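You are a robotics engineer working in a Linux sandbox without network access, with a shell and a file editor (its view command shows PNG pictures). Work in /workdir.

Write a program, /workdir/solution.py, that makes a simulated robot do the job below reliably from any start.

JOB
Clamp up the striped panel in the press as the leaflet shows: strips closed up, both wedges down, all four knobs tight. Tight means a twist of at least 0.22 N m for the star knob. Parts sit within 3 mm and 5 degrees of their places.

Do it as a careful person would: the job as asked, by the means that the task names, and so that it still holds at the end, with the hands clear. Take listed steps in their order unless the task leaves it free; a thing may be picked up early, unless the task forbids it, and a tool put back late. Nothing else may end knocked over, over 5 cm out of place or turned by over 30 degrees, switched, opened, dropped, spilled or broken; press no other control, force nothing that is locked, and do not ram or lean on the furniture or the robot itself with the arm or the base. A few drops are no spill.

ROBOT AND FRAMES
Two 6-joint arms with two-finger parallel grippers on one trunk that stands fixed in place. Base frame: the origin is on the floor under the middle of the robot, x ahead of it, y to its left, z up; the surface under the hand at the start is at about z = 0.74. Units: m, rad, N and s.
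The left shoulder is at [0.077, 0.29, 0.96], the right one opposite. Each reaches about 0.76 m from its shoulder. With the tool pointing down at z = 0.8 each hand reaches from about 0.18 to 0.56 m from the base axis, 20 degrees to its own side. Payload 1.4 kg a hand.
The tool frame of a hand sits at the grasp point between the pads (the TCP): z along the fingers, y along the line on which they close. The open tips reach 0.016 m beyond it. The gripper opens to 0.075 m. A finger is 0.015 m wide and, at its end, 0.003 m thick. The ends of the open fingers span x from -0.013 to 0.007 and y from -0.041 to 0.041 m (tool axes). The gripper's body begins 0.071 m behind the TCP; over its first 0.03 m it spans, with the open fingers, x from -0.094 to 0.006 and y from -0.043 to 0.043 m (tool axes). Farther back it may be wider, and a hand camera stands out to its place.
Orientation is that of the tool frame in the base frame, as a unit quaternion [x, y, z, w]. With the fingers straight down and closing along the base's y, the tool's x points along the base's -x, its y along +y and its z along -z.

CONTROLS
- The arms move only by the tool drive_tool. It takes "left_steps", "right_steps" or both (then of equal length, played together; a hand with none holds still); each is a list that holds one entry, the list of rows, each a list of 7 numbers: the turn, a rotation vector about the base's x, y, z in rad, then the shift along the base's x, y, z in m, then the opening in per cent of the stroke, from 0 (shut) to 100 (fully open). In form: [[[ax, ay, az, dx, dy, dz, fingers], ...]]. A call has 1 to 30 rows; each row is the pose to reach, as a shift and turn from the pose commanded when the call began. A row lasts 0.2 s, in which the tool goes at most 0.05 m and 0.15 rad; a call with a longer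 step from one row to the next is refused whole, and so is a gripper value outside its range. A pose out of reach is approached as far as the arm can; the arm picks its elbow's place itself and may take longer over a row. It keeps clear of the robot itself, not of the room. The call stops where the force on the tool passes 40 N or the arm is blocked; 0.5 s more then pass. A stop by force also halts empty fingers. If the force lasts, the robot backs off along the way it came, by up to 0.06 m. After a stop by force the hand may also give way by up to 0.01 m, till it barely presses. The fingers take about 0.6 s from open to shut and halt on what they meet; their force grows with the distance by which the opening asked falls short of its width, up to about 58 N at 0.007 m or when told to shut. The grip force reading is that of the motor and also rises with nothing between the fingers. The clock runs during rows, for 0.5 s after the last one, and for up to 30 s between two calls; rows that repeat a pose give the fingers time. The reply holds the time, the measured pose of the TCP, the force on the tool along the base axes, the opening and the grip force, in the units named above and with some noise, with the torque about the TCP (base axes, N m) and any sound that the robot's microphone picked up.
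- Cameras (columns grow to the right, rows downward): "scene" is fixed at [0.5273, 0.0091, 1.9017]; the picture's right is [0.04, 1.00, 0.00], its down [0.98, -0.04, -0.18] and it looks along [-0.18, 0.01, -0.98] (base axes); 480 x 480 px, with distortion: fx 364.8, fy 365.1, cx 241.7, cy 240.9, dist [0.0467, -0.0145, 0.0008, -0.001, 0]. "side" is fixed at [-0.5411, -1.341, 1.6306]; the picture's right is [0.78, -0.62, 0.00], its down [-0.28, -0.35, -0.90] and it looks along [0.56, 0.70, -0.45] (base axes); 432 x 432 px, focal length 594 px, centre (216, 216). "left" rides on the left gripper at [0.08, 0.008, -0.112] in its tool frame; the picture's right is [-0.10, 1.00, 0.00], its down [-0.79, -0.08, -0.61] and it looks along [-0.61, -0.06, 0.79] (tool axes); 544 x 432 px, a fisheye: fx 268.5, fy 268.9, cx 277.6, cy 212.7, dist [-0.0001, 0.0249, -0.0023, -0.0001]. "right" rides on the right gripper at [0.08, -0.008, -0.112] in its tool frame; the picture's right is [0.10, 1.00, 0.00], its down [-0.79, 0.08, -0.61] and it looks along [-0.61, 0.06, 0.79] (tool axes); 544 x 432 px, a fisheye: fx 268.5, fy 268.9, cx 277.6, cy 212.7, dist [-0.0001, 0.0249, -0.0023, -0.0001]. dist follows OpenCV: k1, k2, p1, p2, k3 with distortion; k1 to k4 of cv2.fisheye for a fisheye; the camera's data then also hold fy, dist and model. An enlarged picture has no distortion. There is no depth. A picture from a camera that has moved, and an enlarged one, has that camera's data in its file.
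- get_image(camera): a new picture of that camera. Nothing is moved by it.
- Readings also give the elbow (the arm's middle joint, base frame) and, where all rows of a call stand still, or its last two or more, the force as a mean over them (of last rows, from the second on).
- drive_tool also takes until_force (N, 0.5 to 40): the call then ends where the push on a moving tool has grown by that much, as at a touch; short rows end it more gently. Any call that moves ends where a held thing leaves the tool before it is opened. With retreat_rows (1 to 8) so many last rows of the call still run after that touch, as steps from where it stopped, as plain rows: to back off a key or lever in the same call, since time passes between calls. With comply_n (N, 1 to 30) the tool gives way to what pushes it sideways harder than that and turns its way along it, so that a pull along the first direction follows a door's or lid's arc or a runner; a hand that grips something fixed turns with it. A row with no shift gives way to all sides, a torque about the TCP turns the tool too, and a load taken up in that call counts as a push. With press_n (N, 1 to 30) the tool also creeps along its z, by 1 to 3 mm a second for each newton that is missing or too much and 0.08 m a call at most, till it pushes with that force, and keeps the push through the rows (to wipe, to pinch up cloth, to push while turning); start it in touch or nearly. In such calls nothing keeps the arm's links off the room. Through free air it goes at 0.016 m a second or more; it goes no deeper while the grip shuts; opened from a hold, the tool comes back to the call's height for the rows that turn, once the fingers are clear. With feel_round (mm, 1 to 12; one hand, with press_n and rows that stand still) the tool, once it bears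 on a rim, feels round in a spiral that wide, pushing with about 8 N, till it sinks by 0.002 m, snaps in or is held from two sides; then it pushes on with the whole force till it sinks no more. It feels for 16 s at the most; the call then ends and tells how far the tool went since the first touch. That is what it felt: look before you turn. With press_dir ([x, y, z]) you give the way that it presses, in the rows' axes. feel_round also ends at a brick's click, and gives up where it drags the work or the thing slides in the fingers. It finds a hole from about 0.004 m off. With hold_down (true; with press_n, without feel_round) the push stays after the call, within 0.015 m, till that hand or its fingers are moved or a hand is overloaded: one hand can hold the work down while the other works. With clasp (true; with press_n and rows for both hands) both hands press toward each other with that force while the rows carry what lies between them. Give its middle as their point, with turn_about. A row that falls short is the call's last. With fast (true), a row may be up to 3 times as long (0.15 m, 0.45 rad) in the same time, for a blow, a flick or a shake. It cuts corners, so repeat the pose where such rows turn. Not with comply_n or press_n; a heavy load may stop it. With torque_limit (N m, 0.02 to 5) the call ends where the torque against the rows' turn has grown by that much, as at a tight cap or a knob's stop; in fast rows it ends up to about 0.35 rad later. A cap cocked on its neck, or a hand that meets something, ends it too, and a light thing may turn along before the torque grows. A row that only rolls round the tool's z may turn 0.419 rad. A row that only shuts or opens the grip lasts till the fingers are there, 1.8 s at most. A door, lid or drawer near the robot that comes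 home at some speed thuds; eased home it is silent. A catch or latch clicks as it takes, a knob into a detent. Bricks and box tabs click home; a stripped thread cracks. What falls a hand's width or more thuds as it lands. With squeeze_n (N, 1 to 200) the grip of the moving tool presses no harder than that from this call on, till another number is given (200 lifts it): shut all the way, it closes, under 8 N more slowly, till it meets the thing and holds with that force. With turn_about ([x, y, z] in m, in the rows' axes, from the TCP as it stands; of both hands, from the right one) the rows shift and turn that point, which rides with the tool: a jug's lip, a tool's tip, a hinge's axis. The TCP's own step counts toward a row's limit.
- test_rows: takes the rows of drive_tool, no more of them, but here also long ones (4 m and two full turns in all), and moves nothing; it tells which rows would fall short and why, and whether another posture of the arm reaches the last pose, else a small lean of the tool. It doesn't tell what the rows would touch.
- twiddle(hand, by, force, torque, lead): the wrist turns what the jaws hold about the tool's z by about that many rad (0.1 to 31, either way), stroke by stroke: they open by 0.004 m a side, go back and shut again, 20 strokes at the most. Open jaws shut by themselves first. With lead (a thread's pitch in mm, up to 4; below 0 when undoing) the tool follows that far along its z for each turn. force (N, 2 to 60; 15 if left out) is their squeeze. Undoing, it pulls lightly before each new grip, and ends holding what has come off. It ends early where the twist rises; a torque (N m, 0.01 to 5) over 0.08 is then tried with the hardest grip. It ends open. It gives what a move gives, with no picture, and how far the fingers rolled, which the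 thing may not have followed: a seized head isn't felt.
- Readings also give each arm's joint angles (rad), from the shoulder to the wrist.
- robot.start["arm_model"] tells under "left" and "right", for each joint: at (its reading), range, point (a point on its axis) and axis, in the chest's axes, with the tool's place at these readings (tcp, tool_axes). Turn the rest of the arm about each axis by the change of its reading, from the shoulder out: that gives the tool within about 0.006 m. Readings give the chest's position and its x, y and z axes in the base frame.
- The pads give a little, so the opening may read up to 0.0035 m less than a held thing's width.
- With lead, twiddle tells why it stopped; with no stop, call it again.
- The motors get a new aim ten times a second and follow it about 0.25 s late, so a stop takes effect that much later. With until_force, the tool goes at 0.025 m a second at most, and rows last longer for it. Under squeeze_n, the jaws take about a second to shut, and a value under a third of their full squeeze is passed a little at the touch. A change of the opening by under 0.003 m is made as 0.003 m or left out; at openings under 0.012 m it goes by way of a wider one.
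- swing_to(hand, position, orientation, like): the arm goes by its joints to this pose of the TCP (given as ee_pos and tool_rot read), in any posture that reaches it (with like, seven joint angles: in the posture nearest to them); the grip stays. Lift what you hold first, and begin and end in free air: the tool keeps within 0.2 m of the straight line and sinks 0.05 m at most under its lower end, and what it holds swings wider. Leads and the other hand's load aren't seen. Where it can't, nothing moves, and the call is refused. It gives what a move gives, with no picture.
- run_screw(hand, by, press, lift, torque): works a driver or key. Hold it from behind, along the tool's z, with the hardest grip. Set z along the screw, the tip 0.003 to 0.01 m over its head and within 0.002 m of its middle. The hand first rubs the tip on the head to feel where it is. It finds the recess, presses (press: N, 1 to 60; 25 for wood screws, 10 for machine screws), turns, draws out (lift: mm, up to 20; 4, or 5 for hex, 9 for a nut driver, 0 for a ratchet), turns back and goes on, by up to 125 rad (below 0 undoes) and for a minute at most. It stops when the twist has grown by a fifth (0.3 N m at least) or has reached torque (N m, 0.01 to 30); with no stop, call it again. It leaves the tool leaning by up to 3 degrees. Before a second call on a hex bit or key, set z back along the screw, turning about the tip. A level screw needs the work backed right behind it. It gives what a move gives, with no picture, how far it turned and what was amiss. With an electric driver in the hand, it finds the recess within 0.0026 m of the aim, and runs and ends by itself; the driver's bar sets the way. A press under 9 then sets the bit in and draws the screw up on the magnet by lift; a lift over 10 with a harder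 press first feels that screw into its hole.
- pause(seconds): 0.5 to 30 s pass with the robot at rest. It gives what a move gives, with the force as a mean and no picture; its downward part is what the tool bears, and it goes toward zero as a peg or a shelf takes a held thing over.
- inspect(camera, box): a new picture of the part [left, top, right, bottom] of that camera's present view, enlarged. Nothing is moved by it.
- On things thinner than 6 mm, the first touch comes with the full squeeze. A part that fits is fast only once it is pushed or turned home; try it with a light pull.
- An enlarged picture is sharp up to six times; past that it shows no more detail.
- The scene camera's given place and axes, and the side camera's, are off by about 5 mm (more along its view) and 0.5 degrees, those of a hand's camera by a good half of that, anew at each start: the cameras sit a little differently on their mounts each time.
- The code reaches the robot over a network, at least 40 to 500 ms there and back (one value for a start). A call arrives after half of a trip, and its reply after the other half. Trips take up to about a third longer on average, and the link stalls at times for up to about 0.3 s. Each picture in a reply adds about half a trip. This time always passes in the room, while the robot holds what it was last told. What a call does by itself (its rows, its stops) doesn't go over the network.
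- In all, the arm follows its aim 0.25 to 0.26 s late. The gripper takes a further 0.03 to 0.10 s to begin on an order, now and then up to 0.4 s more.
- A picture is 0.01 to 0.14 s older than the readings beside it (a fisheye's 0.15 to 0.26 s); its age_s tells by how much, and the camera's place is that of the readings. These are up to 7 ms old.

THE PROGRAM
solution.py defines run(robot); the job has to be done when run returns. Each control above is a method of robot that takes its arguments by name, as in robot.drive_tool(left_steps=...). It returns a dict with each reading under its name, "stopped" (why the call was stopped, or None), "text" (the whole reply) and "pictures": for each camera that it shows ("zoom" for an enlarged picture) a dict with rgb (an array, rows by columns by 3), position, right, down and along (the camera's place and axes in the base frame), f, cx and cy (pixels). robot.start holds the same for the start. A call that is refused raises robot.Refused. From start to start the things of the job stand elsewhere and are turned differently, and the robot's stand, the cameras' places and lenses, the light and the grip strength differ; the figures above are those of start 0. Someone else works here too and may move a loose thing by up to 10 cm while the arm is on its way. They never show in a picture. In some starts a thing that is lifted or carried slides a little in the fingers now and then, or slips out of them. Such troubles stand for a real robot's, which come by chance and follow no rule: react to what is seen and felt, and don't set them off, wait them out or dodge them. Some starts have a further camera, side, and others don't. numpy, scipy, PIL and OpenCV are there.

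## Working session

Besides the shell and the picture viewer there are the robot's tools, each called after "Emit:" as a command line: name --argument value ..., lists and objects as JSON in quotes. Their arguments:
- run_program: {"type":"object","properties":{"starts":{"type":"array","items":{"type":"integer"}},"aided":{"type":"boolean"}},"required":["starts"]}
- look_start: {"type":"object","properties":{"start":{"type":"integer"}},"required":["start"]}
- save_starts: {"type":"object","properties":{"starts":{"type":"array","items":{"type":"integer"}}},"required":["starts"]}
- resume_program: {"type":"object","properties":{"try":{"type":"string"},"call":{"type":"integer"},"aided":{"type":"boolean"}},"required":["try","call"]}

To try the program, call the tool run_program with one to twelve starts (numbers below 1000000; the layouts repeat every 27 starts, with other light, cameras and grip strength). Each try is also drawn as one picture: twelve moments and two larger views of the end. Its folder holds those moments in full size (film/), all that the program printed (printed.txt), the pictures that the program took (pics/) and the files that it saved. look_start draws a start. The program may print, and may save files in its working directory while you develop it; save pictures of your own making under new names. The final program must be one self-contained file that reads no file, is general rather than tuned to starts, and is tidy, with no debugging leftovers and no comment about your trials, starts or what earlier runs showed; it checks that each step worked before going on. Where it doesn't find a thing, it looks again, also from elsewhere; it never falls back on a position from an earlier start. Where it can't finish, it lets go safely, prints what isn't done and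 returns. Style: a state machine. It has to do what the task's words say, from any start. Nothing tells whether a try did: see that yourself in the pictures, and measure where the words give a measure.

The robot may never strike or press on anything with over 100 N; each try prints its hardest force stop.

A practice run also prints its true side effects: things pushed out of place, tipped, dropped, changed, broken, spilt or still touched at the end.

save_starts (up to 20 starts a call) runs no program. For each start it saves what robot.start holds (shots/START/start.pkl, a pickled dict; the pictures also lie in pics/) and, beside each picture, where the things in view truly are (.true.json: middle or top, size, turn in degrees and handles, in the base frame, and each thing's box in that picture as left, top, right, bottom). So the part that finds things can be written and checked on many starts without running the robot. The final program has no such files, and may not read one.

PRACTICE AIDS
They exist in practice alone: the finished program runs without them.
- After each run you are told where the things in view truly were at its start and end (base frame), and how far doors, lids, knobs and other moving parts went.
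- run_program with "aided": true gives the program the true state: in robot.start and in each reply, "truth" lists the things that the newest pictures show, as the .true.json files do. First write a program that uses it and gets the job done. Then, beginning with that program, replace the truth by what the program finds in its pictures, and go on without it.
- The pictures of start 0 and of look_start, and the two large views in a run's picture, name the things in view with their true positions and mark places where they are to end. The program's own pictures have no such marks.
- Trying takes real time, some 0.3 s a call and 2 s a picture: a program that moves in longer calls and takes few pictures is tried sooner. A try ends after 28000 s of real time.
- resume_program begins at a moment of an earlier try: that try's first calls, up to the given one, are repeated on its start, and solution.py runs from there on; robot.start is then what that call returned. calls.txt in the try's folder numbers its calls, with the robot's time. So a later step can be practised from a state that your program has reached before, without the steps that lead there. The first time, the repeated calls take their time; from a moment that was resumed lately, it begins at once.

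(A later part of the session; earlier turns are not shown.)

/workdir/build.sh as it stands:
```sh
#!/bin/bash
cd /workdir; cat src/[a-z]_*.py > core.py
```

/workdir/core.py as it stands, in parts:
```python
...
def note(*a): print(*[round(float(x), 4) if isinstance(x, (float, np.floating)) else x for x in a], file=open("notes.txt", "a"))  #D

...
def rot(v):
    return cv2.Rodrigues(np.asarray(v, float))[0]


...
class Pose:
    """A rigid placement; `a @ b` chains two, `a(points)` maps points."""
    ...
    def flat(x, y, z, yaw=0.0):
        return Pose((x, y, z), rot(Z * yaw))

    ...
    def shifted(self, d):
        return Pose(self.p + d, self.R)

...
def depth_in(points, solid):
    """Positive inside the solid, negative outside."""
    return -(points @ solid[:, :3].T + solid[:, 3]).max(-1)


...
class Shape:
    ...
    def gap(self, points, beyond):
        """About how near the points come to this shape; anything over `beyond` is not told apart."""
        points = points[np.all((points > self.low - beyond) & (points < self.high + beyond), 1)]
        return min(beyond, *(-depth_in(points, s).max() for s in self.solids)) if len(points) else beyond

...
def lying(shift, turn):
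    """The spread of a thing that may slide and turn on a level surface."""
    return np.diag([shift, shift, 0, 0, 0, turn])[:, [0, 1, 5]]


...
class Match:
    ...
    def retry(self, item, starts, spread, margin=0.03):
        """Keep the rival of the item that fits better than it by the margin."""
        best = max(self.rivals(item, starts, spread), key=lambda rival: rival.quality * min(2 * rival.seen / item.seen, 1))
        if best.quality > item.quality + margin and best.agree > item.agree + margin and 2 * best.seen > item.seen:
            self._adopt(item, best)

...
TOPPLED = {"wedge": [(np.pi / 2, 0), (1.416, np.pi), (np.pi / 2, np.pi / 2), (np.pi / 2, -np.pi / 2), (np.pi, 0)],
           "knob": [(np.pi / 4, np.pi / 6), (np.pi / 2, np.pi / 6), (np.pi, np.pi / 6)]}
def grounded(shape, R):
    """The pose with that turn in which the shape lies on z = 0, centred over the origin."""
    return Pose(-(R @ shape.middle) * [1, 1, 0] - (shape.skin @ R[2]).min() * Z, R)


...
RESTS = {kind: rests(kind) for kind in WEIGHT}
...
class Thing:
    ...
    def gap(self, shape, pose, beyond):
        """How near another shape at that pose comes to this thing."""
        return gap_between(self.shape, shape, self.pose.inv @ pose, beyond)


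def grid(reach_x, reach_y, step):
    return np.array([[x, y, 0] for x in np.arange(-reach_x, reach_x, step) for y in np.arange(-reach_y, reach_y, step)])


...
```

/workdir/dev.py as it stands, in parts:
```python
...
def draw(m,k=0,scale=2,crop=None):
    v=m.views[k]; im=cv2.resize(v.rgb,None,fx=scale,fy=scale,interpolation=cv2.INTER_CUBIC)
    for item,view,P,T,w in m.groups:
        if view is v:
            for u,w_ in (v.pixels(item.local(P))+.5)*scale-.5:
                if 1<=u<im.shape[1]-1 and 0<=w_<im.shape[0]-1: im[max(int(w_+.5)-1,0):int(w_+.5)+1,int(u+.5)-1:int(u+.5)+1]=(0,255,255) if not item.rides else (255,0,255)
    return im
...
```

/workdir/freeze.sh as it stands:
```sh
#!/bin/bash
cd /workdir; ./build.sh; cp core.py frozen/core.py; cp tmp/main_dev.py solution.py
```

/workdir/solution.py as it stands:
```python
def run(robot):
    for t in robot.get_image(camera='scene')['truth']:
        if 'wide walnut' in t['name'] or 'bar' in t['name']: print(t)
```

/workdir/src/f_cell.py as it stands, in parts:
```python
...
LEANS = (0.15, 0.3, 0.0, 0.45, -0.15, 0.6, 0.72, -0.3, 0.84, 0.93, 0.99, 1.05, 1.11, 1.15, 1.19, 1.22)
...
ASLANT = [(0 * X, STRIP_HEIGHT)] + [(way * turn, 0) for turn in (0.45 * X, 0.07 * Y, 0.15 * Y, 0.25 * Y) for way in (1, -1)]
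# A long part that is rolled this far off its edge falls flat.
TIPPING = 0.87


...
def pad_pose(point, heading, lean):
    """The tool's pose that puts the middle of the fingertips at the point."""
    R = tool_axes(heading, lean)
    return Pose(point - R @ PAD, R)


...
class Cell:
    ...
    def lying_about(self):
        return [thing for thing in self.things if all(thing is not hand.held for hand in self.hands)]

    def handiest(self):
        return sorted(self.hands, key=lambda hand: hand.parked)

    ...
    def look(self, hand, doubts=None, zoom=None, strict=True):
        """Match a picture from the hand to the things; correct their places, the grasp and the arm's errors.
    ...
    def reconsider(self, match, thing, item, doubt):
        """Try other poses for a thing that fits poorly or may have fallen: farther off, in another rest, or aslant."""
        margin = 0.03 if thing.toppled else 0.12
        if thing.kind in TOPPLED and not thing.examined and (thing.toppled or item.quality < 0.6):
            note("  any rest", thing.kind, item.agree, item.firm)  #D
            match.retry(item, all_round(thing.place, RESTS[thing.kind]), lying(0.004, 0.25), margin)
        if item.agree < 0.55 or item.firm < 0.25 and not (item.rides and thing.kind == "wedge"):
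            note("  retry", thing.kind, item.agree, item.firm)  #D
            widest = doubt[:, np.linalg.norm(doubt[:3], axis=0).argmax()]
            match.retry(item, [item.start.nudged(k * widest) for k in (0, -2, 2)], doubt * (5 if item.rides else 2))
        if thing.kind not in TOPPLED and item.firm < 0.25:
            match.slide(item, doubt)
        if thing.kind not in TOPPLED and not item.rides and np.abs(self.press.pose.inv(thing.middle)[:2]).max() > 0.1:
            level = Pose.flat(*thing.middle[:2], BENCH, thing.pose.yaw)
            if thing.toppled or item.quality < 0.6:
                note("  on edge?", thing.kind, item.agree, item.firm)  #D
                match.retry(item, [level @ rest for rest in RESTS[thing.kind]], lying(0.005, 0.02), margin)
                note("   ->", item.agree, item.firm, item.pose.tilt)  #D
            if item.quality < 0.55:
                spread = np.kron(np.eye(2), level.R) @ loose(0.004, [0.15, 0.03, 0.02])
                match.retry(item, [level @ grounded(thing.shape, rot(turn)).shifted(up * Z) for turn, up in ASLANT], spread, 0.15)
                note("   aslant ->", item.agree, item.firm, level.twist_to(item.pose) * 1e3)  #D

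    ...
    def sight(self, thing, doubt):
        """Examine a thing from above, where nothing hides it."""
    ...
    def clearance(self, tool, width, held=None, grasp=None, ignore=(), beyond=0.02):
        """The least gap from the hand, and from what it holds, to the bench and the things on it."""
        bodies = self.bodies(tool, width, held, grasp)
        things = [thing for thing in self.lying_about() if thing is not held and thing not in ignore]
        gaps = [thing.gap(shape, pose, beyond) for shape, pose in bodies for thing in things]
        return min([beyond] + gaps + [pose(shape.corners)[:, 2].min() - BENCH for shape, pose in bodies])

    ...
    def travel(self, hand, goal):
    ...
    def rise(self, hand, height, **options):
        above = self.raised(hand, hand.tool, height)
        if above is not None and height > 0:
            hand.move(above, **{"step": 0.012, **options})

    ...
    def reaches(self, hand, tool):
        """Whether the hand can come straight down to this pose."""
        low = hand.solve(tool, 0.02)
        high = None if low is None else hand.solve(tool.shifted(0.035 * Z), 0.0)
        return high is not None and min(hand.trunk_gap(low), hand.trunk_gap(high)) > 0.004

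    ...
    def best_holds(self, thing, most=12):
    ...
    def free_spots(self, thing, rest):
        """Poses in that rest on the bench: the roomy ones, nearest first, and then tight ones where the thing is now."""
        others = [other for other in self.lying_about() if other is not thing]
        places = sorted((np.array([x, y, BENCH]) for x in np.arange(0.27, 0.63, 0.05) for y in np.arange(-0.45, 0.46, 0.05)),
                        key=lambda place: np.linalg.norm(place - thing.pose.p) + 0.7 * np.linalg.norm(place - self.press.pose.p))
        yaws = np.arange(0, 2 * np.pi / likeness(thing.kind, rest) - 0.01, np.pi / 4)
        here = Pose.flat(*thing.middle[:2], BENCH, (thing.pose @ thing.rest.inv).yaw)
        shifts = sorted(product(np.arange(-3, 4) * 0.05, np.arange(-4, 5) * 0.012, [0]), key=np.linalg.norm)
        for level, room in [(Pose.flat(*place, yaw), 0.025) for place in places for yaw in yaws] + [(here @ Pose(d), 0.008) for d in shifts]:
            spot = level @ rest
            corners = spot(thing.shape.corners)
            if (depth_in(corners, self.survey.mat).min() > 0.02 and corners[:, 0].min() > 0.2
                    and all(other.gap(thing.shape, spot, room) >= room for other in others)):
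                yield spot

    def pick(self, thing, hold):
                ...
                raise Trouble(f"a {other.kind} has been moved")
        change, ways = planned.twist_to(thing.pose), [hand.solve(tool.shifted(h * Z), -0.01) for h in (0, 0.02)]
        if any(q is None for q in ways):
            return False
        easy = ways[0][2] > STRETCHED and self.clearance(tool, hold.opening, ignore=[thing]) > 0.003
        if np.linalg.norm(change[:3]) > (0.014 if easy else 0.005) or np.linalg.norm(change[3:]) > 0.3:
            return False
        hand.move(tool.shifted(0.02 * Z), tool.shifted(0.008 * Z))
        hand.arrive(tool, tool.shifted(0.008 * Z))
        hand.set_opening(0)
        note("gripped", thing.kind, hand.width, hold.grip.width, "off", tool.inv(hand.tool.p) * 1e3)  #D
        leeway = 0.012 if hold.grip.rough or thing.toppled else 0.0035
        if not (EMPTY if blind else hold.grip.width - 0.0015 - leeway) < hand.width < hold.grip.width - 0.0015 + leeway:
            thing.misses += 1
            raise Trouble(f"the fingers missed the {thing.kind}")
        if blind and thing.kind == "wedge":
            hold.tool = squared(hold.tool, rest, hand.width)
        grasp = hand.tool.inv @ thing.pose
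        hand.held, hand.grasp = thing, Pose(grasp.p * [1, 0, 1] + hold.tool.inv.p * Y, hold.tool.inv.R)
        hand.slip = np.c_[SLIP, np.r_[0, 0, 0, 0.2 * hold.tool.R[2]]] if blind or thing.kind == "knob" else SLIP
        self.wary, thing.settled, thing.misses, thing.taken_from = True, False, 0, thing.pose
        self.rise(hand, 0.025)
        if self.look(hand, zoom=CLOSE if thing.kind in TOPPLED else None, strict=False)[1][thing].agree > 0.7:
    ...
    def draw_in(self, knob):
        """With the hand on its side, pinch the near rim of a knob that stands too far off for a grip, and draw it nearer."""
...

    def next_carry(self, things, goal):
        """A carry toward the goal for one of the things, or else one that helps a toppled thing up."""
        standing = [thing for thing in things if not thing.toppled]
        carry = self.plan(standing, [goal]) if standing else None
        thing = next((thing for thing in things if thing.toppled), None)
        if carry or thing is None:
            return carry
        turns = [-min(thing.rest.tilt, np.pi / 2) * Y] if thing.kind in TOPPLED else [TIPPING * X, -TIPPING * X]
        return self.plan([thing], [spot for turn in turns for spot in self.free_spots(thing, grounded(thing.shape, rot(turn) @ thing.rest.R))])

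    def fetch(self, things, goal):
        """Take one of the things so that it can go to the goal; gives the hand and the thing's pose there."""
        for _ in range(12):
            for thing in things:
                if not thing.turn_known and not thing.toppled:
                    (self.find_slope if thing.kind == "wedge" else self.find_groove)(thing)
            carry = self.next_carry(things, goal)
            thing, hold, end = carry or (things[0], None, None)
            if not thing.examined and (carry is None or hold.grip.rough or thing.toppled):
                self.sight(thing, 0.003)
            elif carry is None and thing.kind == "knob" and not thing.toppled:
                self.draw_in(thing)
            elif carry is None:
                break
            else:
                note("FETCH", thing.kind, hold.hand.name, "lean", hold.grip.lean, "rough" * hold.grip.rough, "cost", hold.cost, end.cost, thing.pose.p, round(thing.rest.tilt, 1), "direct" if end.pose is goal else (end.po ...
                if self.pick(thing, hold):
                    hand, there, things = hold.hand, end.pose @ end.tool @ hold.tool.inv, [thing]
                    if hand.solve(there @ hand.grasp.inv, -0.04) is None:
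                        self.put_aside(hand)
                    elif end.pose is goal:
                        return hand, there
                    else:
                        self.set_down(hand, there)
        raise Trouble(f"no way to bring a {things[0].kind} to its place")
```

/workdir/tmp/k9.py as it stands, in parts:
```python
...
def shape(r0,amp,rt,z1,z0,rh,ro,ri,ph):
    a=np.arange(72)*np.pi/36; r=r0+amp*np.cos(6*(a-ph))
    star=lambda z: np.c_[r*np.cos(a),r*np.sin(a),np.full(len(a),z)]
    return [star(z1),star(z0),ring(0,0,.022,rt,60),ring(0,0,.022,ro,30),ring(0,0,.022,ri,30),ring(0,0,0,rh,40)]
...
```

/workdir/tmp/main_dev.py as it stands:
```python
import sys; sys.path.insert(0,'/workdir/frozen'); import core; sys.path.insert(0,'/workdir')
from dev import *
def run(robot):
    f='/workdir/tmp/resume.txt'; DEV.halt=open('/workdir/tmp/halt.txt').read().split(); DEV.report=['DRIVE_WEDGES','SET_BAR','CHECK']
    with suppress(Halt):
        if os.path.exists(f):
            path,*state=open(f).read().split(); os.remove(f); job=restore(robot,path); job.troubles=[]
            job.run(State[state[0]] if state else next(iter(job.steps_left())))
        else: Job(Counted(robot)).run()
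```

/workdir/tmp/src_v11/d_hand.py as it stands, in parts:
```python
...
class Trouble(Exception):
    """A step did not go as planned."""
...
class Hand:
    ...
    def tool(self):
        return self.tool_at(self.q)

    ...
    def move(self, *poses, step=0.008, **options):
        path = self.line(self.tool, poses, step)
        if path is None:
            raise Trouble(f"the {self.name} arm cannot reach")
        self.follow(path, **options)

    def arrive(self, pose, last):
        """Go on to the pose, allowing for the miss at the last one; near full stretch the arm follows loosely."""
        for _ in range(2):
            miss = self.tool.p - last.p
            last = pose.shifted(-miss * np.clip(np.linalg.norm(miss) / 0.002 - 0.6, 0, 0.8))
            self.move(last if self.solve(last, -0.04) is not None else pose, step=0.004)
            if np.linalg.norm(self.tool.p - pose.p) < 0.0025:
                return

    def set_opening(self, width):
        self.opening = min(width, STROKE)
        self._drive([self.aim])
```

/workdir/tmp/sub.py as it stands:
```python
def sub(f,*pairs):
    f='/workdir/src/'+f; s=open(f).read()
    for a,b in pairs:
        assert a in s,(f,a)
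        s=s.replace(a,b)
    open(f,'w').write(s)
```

```bash
cd /workdir/tmp; cp -r ../src src_v11b; python - <<'E'
from sub import sub
sub('f_cell.py',
('''# A long part that is rolled this far off its edge falls flat.
TIPPING = 0.87
''','''# A long part that is rolled this far off its edge falls flat; one with a tongue may stay leaning on that.
TIPPING, ON_TONGUE = 0.87, 0.525
# From this cost on a hold is too cramped to trust; the opening of the fingers that shove a part instead.
CRAMPED, SHOVING = 8, 0.004
'''),
('''                match.retry(item, [level @ rest for rest in RESTS[thing.kind]], lying(0.005, 0.02), margin)
''','''                leaning = [grounded(thing.shape, rot((np.pi / 2 + way * ON_TONGUE) * X)) for way in (1, -1) if "walnut" in thing.kind]
                match.retry(item, [level @ rest for rest in RESTS[thing.kind] + leaning], lying(0.005, 0.02), margin)
'''),
('''        others = [other for other in self.lying_about() if other is not thing]
        places = sorted(''','''        places = sorted('''),
('''            spot = level @ rest
            corners = spot(thing.shape.corners)
            if (depth_in(corners, self.survey.mat).min() > 0.02 and corners[:, 0].min() > 0.2
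                    and all(other.gap(thing.shape, spot, room) >= room for other in others)):
                yield spot
''','''            if self.has_room(thing, level @ rest, room):
                yield level @ rest

    def has_room(self, thing, pose, room):
        """Whether the thing would lie on the mat at that pose, at least so far from all else."""
        corners = pose(thing.shape.corners)
        return (depth_in(corners, self.survey.mat).min() > 0.02 and corners[:, 0].min() > 0.2
                and all(other.gap(thing.shape, pose, abs(room)) >= room for other in self.lying_about() if other is not thing))
'''),
('''        hand.arrive(tool, tool.shifted(0.008 * Z))
        hand.set_opening(0)
        note("gripped"''','''        hand.arrive(tool, tool.shifted(0.008 * Z))
        note("arrived", (hand.tool.p - tool.p) * 1e3, hand.force)  #D
        if hand.tool.p[2] > tool.p[2] + 0.008:
            thing.misses += 1
            raise Trouble(f"the fingers do not get down beside the {thing.kind}")
        hand.set_opening(0)
        note("gripped"'''),
('''    def next_carry(self, things, goal):''','''    def shove(self, thing):
        """Push a long part that lies close beside another along itself, until an end stands free; false where that is no help."""
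        if thing.kind in TOPPLED or thing.toppled or thing.off_bench:
            return False
        here, shifts = thing.pose, []
        for by in (-0.06, 0.06, -0.09, 0.09):
            thing.pose = here @ Pose(by * X)
            if self.has_room(thing, thing.pose, -0.003):
                shifts += [(hold.total, by) for hold in self.best_holds(thing, 1) if hold.cost < CRAMPED]
        thing.pose = here
        note("SHOVE?", shifts)  #D
        for (_, by), lean, hand, turn in product(sorted(shifts), LEANS, self.handiest(), (0, np.pi)):
            ahead = np.sign(by) * here.R[:, 0]
            start = pad_pose(here(0.012 * Z) - (thing.shape.high[0] + 0.03) * ahead, here.yaw + turn, lean)
            way = [start.shifted(part * (abs(by) + 0.018) * ahead) for part in (0, 0.5, 1)]
            if self.clearance(start, SHOVING) > 0.002 and all(
                    self.reaches(hand, tool) and self.clearance(tool, SHOVING, ignore=[thing]) > 0.001 for tool in way):
                note("SHOVE", hand.name, by, lean, turn)  #D
                hand.opening = SHOVING
                self.travel(hand, start.shifted(0.03 * Z))
                self.look(hand)
                hand.move(start.shifted(0.008 * Z), *way, way[-1].shifted(-0.012 * ahead), learn=0)
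                thing.pose, thing.sighted = here @ Pose(by * X), False
                self.rise(hand, 0.04)
                self.sight(thing, 0.006)
                return True
        return False

    def next_carry(self, things, goal):'''),
('''                self.draw_in(thing)
            elif carry is None:
''','''                self.draw_in(thing)
            elif (carry is None or hold.grip.rough and hold.cost >= CRAMPED) and self.shove(thing):
                continue
            elif carry is None:
'''))
sub('d_hand.py',
('''            last = pose.shifted(-miss * np.clip(np.linalg.norm(miss) / 0.002 - 0.6, 0, 0.8))
''','''            last = pose.shifted(-np.clip(miss, -0.008, 0.008) * np.clip(np.linalg.norm(miss) / 0.002 - 0.6, 0, 0.8))
'''))
E
cd ..; ./freeze.sh; echo "073_start441/ck_228.pkl" > tmp/resume.txt; echo CLOSE_STRIP > tmp/halt.txt; sed -n 225,232p runs/073_start441/calls.txt | cut -c1-150
```

```text
225 523.8 s drive_tool
226 525.0 s drive_tool
227 525.3 s get_image
228 525.8 s get_image
229 530.8 s drive_tool
230 531.9 s swing_to
231 532.2 s get_image
232 532.7 s inspect
```

```bash
cd /workdir; echo "073_start441/ck_228.pkl SURVEY" > tmp/resume.txt
```

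```text
(no output)
```

Emit:
resume_program --try "073_start441" --call 228 --aided true

```text
start 441: the program ran to its end; ended at 666 s after 62 calls; force stops 0; side effects: none; picture: runs/075_start441/film.png
truly, at the start (base frame, m): wide ash strip middle [0.389, 0.245, 0.749], turned -3.0 degrees; narrow walnut strip middle [0.373, 0.333, 0.749], turned 9.0 degrees; narrow ash strip middle [0.514, -0.281, 0.749], turned 3.0 degrees; wide walnut strip middle [0.44, -0.335, 0.749], turned 0.0 degrees; narrow ash strip middle [0.432, 0.185, 0.749], turned 0.0 degrees; narrow walnut strip middle [0.47, 0.13, 0.749], turned -5.0 degrees; wide ash strip middle [0.454, 0.383, 0.749], turned -179.0 degrees; press wedge middle [0.662, -0.169, 0.763], turned -6.0 degrees; oak clamping bar middle [0.433, -0.391, 0.75], turned -87.0 degrees; press wedge middle [0.722, -0.435, 0.763], turned -92.0 degrees; oak clamping bar middle [0.461, -0.474, 0.75], turned -83.0 degrees; star knob middle [0.265, -0.331, 0.751], turned 111.0 degrees; star knob middle [0.683, -0.494, 0.751], turned 162.0 degrees; star knob middle [0.408, -0.585, 0.751], turned 140.0 degrees; star knob middle [0.273, -0.472, 0.751], turned 24.0 degrees
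truly, at the end (base frame, m): wide ash strip middle [0.546, -0.07, 0.781], turned -90.0 degrees; narrow walnut strip middle [0.373, 0.333, 0.749], turned 9.0 degrees; narrow ash strip middle [0.494, -0.069, 0.781], turned 90.0 degrees; wide walnut strip middle [0.425, -0.071, 0.781], turned 90.0 degrees; narrow ash strip middle [0.432, 0.185, 0.749], turned 0.0 degrees; narrow walnut strip middle [0.518, -0.071, 0.781], turned -90.0 degrees; wide ash strip middle [0.454, 0.383, 0.749], turned -179.0 degrees; press wedge middle [0.662, -0.169, 0.763], turned -6.0 degrees; oak clamping bar middle [0.433, -0.433, 0.75], turned -91.0 degrees; press wedge middle [0.722, -0.435, 0.763], turned -92.0 degrees; oak clamping bar middle [0.461, -0.475, 0.75], turned -83.0 degrees; star knob middle [0.265, -0.331, 0.751], turned 111.0 degrees; star knob middle [0.683, -0.494, 0.751], turned 162.0 degrees; star knob middle [0.408, -0.585, 0.751], turned 140.0 degrees; star knob middle [0.273, -0.472, 0.751], turned 24.0 degrees; model divider middle [0.345, -0.673, 0.8], turned -90.0 degrees
```

```bash
cd /workdir; grep -v -E "guess|still|^CALL|^look" runs/075_start441/notes.txt | cut -c1-200; ls runs/075_start441
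```

```text
STATE SURVEY 228 525.8
move right 18 dq [  0.17  -3.05   2.98  -6.28   1.32 -12.05] dp [-0.66 -0.72 -0.66] F [ 1.6 -1.5  1.1] [0.03 0.04 0.02] w 0.0
SURVEY [('press', 0), ('leaflet', 0), ('narrow ash', 2.0), ('wide ash', 1.9), ('bar', 1.6), ('wide walnut', 1.5), ('narrow walnut', 1.5), ('bar', 1.2), ('knob', 1.7), ('knob', 1.7), ('knob', 1.6), ('w
MISSING [] 
STATE LAY_STRIP 239 531.9
move right 16 dq [-0.11  8.26  0.22 -4.9   0.07  1.01] dp [ 0.29 -0.04 -2.99] F [ 0.4 -0.7  2.2] [ 0.05  0.06 -0.07] w 0.0748
  pic 38
SHOVE? [(19.210667192393423, 0.06), (18.242869429751153, 0.09)]
SHOVE right 0.09 0.0 0
move right 9 dq [  0.82   5.91  12.82 -10.94   8.16  -0.34] dp [-3.91  0.25 -3.22] F [-0.7  0.3  1.2] [ 0.03 -0.03  0.04] w 0.0048
  pic 39
move right 21 dq [-3.82 10.3  -2.4   4.81 -3.55 -0.58] dp [-2.31  0.03 -2.56] F [ 6.4 -1.1 -2. ] [0.01 0.06 0.  ] w 0.0048
move right 4 dq [ 1.98  6.07 -2.2   5.75  0.04  2.11] dp [-1.23  1.09 -1.16] F [ 0.5 -0.1 -1.9] [-0.04 -0.1  -0.02] w 0.0048
move right 11 dq [-0.88  1.95 -2.68 -3.72  0.03 -0.6 ] dp [ 1.33 -0.73 -0.24] F [-0.7 -0.7  2.8] [0.02 0.03 0.04] w 0.075
  pic 40
FETCH wide walnut right lean 0.3 rough cost 3.0181 0 [ 0.54 -0.4   0.74] 0.0 (array([ 0.52, -0.35,  0.74]), 0.0)
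move right 7 dq [ 2.22 -0.84 11.13  6.39  0.12  6.1 ] dp [-4.28  2.28 -2.72] F [-5.   1.7  0.4] [-0.03  0.08 -0.02] w 0.047
  pic 41
pick wide walnut seen off [ 1.59 -0.76  0.    0.    0.   -2.59] 0.86
move right 4 dq [ 3.84 -4.99  5.29 -3.31  1.73  3.27] dp [0.47 1.82 1.23] F [ 2.3 -0.2  2.6] [ 0.1   0.07 -0.04] w 0.047
move right 3 dq [ 3.54 -2.36  8.17 -6.48  1.53  4.84] dp [-0.15  1.9  -0.8 ] F [-1.6  0.6  2.5] [-0.01  0.08 -0.02] w 0.047
arrived [-0.42  0.97 -1.44] [-1.6  0.6  2.5]
gripped wide walnut 0.035 0.036 off [-0.13  0.25  1.56]
move right 3 dq [-0.2   6.82  5.15 -2.38 -0.16  0.78] dp [-2.07  0.42 -4.81] F [ 3.8 -0.6 -2.9] [-0.01 -0.11  0.01] w 0.035
  pic 42
  grasp change [ 0.46 -0.18  1.66  2.6  -3.3   0.58]
move right 8 dq [-7.39  3.84  0.4  -8.07 -0.78 -3.65] dp [ 0.77 -3.79 -1.79] F [1.  0.5 2.5] [ 0.05  0.02 -0.02] w 0.035
  pic 43
  grasp change [-0.03 -0.03  0.08  0.99  0.3  -0.26]
move right 5 dq [ 0.1  -1.88  0.59 -4.1  -0.52  0.23] dp [1.16 0.02 0.86] F [-0.2  0.9  1.5] [ 0.06  0.16 -0.01] w 0.035
move right 3 dq [ 4.51  3.85 -4.99  6.1   1.74  4.22] dp [-0.32  2.2  -0.66] F [ 5.1 -1.2 -2.8] [ 0.   -0.07  0.06] w 0.045
FETCH wide walnut right lean 0.15  cost 0 0 [ 0.52 -0.35  0.74] 0.0 direct
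move right 10 dq [ 0.23  9.67 -1.43 -0.19 -2.04  2.26] dp [-0.93  0.68 -3.38] F [0.2 0.2 2. ] [ 0.05  0.08 -0.02] w 0.052
  pic 44
pick wide walnut seen off [ 0.79  1.72  0.    0.   -0.    5.01] 0.63
move right 4 dq [-2.67  4.38 -7.58  5.43 -0.4   0.64] dp [ 0.62 -1.04 -0.12] F [-1.8 -0.5  2. ] [-0.01  0.07 -0.02] w 0.052
move right 2 dq [-1.99  3.44 -7.7   6.08 -0.38  0.85] dp [ 0.72 -0.78  0.25] F [ 0.2 -1.1  0.7] [ 0.02  0.04 -0.01] w 0.052
arrived [ 0.68 -0.77  0.25] [ 0.2 -1.1  0.7]
gripped wide walnut 0.0352 0.036 off [-0.74 -0.77  0.16]
move right 3 dq [-0.64  8.51 -3.9  -2.45 -0.08  2.9 ] dp [ 0.54 -0.15 -2.48] F [-3.7  0.4 -1.8] [-0.01 -0.07 -0.03] w 0.0352
  pic 45
  grasp change [ -1.73  -0.14  -0.3   -4.03 -10.09  -2.2 ]
move right 18 dq [ 0.54 -1.47  4.7  -5.   -1.78  3.2 ] dp [-0.64  0.3  -0.52] F [ 0.5 -0.3  0. ] [-0.09  0.04 -0.05] w 0.035
  pic 46
  grasp change [ 0.87 -0.31  1.71  1.28 32.53  3.15]
move right 11 dq [ -0.73  -6.05  -1.2    1.08 -11.74  -0.12] dp [0.07 2.07 2.34] F [-3.4 -3.9  1. ] [ 0.14 -0.01  0.09] w 0.035
move right 4 dq [0.24 1.38 0.21 4.06 0.02 0.24] dp [-1.09 -0.58 -0.56] F [ 1.  -0.4 -2.7] [ 0.08 -0.02  0.  ] w 0.041
  pic 47
SITS wide walnut [0.4, -0.4, -0.0, -0.0, 0.0, 2.5]
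STATE CLOSE_STRIP 286 653.7
move right 21 dq [  2.65 -10.07  -2.14   0.55   0.62  -8.33] dp [-0.16  0.13  1.65] F [ 0.4 -3.   0.9] [ 0.04 -0.05 -0.01] w 0.041
TRUTH  st[81,0,41] st[53,-1,41] st[29,1,41] st[-40,-1,41]
calls.txt
ck_228.pkl
ck_239.pkl
ck_286.pkl
film
film.png
m038.jpg
m039.jpg
m040.jpg
m041.jpg
m042.jpg
m043.jpg
m044.jpg
m045.jpg
m046.jpg
m047.jpg
notes.txt
pics
printed.txt
solution.py
```

```bash
cd /workdir; echo "073_start441/ck_171.pkl" > tmp/resume.txt
```

```text
(no output)
```

Emit:
resume_program --try "073_start441" --call 171 --aided true

```text
start 441: the program ran to its end; ended at 671 s after 110 calls; force stops 1, the hardest at 40 N; side effects: none; picture: runs/076_start441/film.png
truly, at the start (base frame, m): wide ash strip middle [0.389, 0.245, 0.749], turned -3.0 degrees; narrow walnut strip middle [0.373, 0.333, 0.749], turned 9.0 degrees; narrow ash strip middle [0.514, -0.281, 0.749], turned 3.0 degrees; wide walnut strip middle [0.44, -0.335, 0.749], turned 0.0 degrees; narrow ash strip middle [0.432, 0.185, 0.749], turned 0.0 degrees; narrow walnut strip middle [0.47, 0.13, 0.749], turned -5.0 degrees; wide ash strip middle [0.454, 0.383, 0.749], turned -179.0 degrees; press wedge middle [0.662, -0.169, 0.763], turned -6.0 degrees; oak clamping bar middle [0.433, -0.391, 0.75], turned -87.0 degrees; press wedge middle [0.722, -0.435, 0.763], turned -92.0 degrees; oak clamping bar middle [0.461, -0.474, 0.75], turned -83.0 degrees; star knob middle [0.265, -0.331, 0.751], turned 111.0 degrees; star knob middle [0.683, -0.494, 0.751], turned 162.0 degrees; star knob middle [0.408, -0.585, 0.751], turned 140.0 degrees; star knob middle [0.273, -0.472, 0.751], turned 24.0 degrees
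truly, at the end (base frame, m): 
recovering: a wide walnut has been moved
recovering: the right arm stopped: stopped in row 4 (right hand): the force on the tool passed its limit at 40 N (the readings are from after the stop); the commanded pose is now the measured one
recovering: no way to bring a wide walnut to its place
recovering: no way to bring a wide walnut to its place
recovering: no way to bring a wide walnut to its place
recovering: no way to bring a wide walnut to its place
recovering: no way to bring a wide walnut to its place
recovering: no way to bring a wide walnut to its place
recovering: no way to bring a wide walnut to its place
not done: laying the strips, setting the wedges, pushing the wedges down, laying the bars, putting on the knobs, tightening the knobs, the last check (no way to bring a wide walnut to its place)
```

```bash
cd /workdir; grep -v -E "guess|still|^CALL|^look|^move" runs/076_start441/notes.txt | cut -c1-200
```

```text
STATE LAY_STRIP 171 345.3
  retry wide walnut 0.5354 0.03
  slide [17.31 -0.    0.  ] True 0.5499 0.3577 was 0.5354 0.03
  on edge? wide walnut 0.5354 0.03
   -> 0.5354 0.03 0.0
   aslant -> 0.7368 0.2836 [  1.39  -7.71   8.95 197.02  20.18   4.19]
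  pic 32
FETCH wide walnut right lean 0.15 rough cost 16.8 0 [ 0.44 -0.36  0.75] 0.0 (array([ 0.44, -0.34,  0.74]), 0.0)
  retry wide walnut 0.6307 0.0478
  slide [-42.42  -0.34  -1.93] False 0.7513 0.0328 was 0.7081 0.169
  on edge? wide walnut 0.7081 0.169
   -> 0.7081 0.169 0.2477
   aslant -> 0.7081 0.169 [ -2.76   2.37  12.05 245.79  30.68  -5.57]
  pic 33
pick wide walnut seen off [-2.57  0.61  3.1  48.76 10.6  -5.04] 0.44
TROUBLE a wide walnut has been moved
STATE RECOVER 178 364.7
STATE SURVEY 180 364.7
SURVEY [('press', 0), ('leaflet', 0), ('narrow ash', 2.0), ('wide ash', 1.9), ('bar', 1.7), ('narrow walnut', 1.5), ('bar', 1.2), ('knob', 1.7), ('knob', 1.7), ('knob', 1.6), ('wedge', 1.9), ('wedge',
MISSING [] 
STATE LAY_STRIP 191 373.4
FETCH wide walnut right lean 0.15 rough cost 19.2 0 [ 0.44 -0.36  0.75] 0.0 (array([ 0.44, -0.34,  0.74]), 0.0)
  retry wide walnut 0.6589 0.1062
  slide [-42.32  -0.07   0.08] False 0.6786 0.0976 was 0.6589 0.1062
  on edge? wide walnut 0.6589 0.1062
   -> 0.6589 0.1062 0.2357
   aslant -> 0.6589 0.1062 [  0.45   1.64  16.12 234.57  22.61   0.19]
  pic 34
pick wide walnut seen off [  0.71  -0.55   4.07 -11.28  -7.51   0.14] 0.38
TROUBLE the right arm stopped: stopped in row 4 (right hand): the force on the tool passed its limit at 40 N (the readings are from after the stop); the commanded pose is now the measured one
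STATE RECOVER 198 422.4
STATE SURVEY 200 422.4
SURVEY [('press', 0), ('leaflet', 0), ('narrow ash', 2.0), ('wide ash', 1.9), ('bar', 1.8), ('narrow walnut', 1.5), ('knob', 1.7), ('knob', 1.6), ('knob', 1.6), ('wedge', 1.9), ('wedge', 1.8), ('knob'
MISSING ['bar'] 
STATE LAY_STRIP 211 429.0
TROUBLE no way to bring a wide walnut to its place
STATE RECOVER 211 429.0
STATE SURVEY 212 429.0
SURVEY [('press', 0), ('leaflet', 0), ('narrow ash', 2.0), ('wide ash', 1.9), ('bar', 1.7), ('narrow walnut', 1.5), ('knob', 1.7), ('knob', 1.7), ('knob', 1.6), ('wedge', 1.8), ('wedge', 1.8), ('knob'
MISSING ['bar'] 
STATE LAY_STRIP 221 429.0
TROUBLE no way to bring a wide walnut to its place
STATE RECOVER 221 429.0
STATE SURVEY 222 429.0
SURVEY [('press', 0), ('leaflet', 0), ('narrow ash', 2.0), ('wide ash', 1.9), ('bar', 1.7), ('narrow walnut', 1.5), ('knob', 1.7), ('knob', 1.7), ('knob', 1.6), ('wedge', 1.8), ('wedge', 1.8), ('knob'
MISSING ['bar'] 
STATE LAY_STRIP 231 429.0
TROUBLE no way to bring a wide walnut to its place
STATE RECOVER 231 429.0
STATE SURVEY 232 429.0
SURVEY [('press', 0), ('leaflet', 0), ('narrow ash', 2.0), ('wide ash', 1.9), ('bar', 1.7), ('narrow walnut', 1.5), ('knob', 1.7), ('knob', 1.7), ('knob', 1.6), ('wedge', 1.8), ('wedge', 1.8), ('knob'
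MISSING ['bar'] 
STATE LAY_STRIP 241 429.0
TROUBLE no way to bring a wide walnut to its place
STATE RECOVER 241 429.0
STATE SURVEY 242 429.0
SURVEY [('press', 0), ('leaflet', 0), ('narrow ash', 2.0), ('wide ash', 1.9), ('bar', 1.7), ('narrow walnut', 1.5), ('knob', 1.7), ('knob', 1.7), ('knob', 1.6), ('wedge', 1.9), ('wedge', 1.8), ('knob'
MISSING ['bar'] 
STATE LAY_STRIP 251 429.0
TROUBLE no way to bring a wide walnut to its place
STATE RECOVER 251 429.0
STATE SURVEY 252 429.0
SURVEY [('press', 0), ('leaflet', 0), ('narrow ash', 2.0), ('wide ash', 1.9), ('bar', 1.7), ('narrow walnut', 1.5), ('knob', 1.7), ('knob', 1.7), ('knob', 1.6), ('wedge', 1.9), ('wedge', 1.8), ('knob'
MISSING ['bar'] 
STATE LAY_STRIP 261 429.0
TROUBLE no way to bring a wide walnut to its place
STATE RECOVER 261 429.0
STATE SURVEY 262 429.0
SURVEY [('press', 0), ('leaflet', 0), ('narrow ash', 2.0), ('wide ash', 1.9), ('bar', 1.7), ('narrow walnut', 1.5), ('knob', 1.7), ('knob', 1.7), ('knob', 1.6), ('wedge', 1.9), ('wedge', 1.8), ('knob'
MISSING ['bar'] 
STATE LAY_STRIP 271 429.0
TROUBLE no way to bring a wide walnut to its place
STATE RECOVER 271 429.0
STATE SURVEY 272 429.0
SURVEY [('press', 0), ('leaflet', 0), ('narrow ash', 2.0), ('wide ash', 1.9), ('bar', 1.7), ('narrow walnut', 1.5), ('knob', 1.7), ('knob', 1.7), ('knob', 1.6), ('wedge', 1.8), ('wedge', 1.8), ('knob'
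MISSING ['bar'] 
STATE LAY_STRIP 281 429.0
TROUBLE no way to bring a wide walnut to its place
STATE GIVE_UP 281 429.0
```

```bash
cd /workdir; cat > src/e_dev.py <<'E'
class DEV:  #D
    n = 0  #D
    hook = staticmethod(lambda job, state: None)  #D
    @staticmethod  #D
    def show(m):  #D
        import dev, os, pickle  #D
        DEV.n += 1; note("  pic", DEV.n)  #D
        cv2.imwrite(f"m{DEV.n:03d}.jpg", dev.grid([dev.draw(m, k, 1.5) for k in range(len(m.views))], len(m.views))[..., ::-1], [1, 85])  #D
        os.path.exists("/workdir/tmp/keep.txt") and pickle.dump(m, open(f"m{DEV.n:03d}.pkl", "wb"))  #D
E
./freeze.sh; touch tmp/keep.txt; echo "073_start441/ck_171.pkl" > tmp/resume.txt; echo "RECOVER" > tmp/halt.txt
```

```text
(no output)
```

Emit:
resume_program --try "073_start441" --call 171 --aided true

```text
start 441: the program ran to its end; ended at 2530 s after 1094 calls; force stops 0; side effects: none; picture: runs/077_start441/film.png
truly, at the start (base frame, m): wide ash strip middle [0.389, 0.245, 0.749], turned -3.0 degrees; narrow walnut strip middle [0.373, 0.333, 0.749], turned 9.0 degrees; narrow ash strip middle [0.514, -0.281, 0.749], turned 3.0 degrees; wide walnut strip middle [0.44, -0.335, 0.749], turned 0.0 degrees; narrow ash strip middle [0.432, 0.185, 0.749], turned 0.0 degrees; narrow walnut strip middle [0.47, 0.13, 0.749], turned -5.0 degrees; wide ash strip middle [0.454, 0.383, 0.749], turned -179.0 degrees; press wedge middle [0.662, -0.169, 0.763], turned -6.0 degrees; oak clamping bar middle [0.433, -0.391, 0.75], turned -87.0 degrees; press wedge middle [0.722, -0.435, 0.763], turned -92.0 degrees; oak clamping bar middle [0.461, -0.474, 0.75], turned -83.0 degrees; star knob middle [0.265, -0.331, 0.751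], turned 111.0 degrees; star knob middle [0.683, -0.494, 0.751], turned 162.0 degrees; star knob middle [0.408, -0.585, 0.751], turned 140.0 degrees; star knob middle [0.273, -0.472, 0.751], turned 24.0 degrees
truly, at the end (base frame, m): wide ash strip middle [0.555, -0.069, 0.781], turned -90.0 degrees; narrow walnut strip middle [0.427, -0.07, 0.781], turned -90.0 degrees; narrow ash strip middle [0.504, -0.069, 0.781], turned 90.0 degrees; wide walnut strip middle [0.477, -0.07, 0.781], turned 90.0 degrees; narrow ash strip middle [0.45, -0.07, 0.781], turned -90.0 degrees; narrow walnut strip middle [0.527, -0.07, 0.781], turned -90.0 degrees; wide ash strip middle [0.399, -0.07, 0.781], turned 90.0 degrees; press wedge middle [0.367, 0.028, 0.785], turned -90.0 degrees; oak clamping bar middle [0.464, -0.015, 0.8], turned -90.0 degrees; press wedge middle [0.367, -0.171, 0.784], turned -90.0 degrees; oak clamping bar middle [0.465, -0.125, 0.8], turned -90.0 degrees; star knob middle [0.344, -0.125, 0.821], turned -160.0 degrees; star knob middle [0.344, -0.015, 0.821], turned -156.0 degrees; star knob middle [0.586, -0.125, 0.821], turned 53.0 degrees; star knob middle [0.586, -0.015, 0.821], turned -75.0 degrees; model divider middle [0.345, -0.673, 0.8], turned -90.0 degrees
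done: strips closed up, wedges down, knobs tight at 0.46, 0.55, 0.84, 0.75 N m
```

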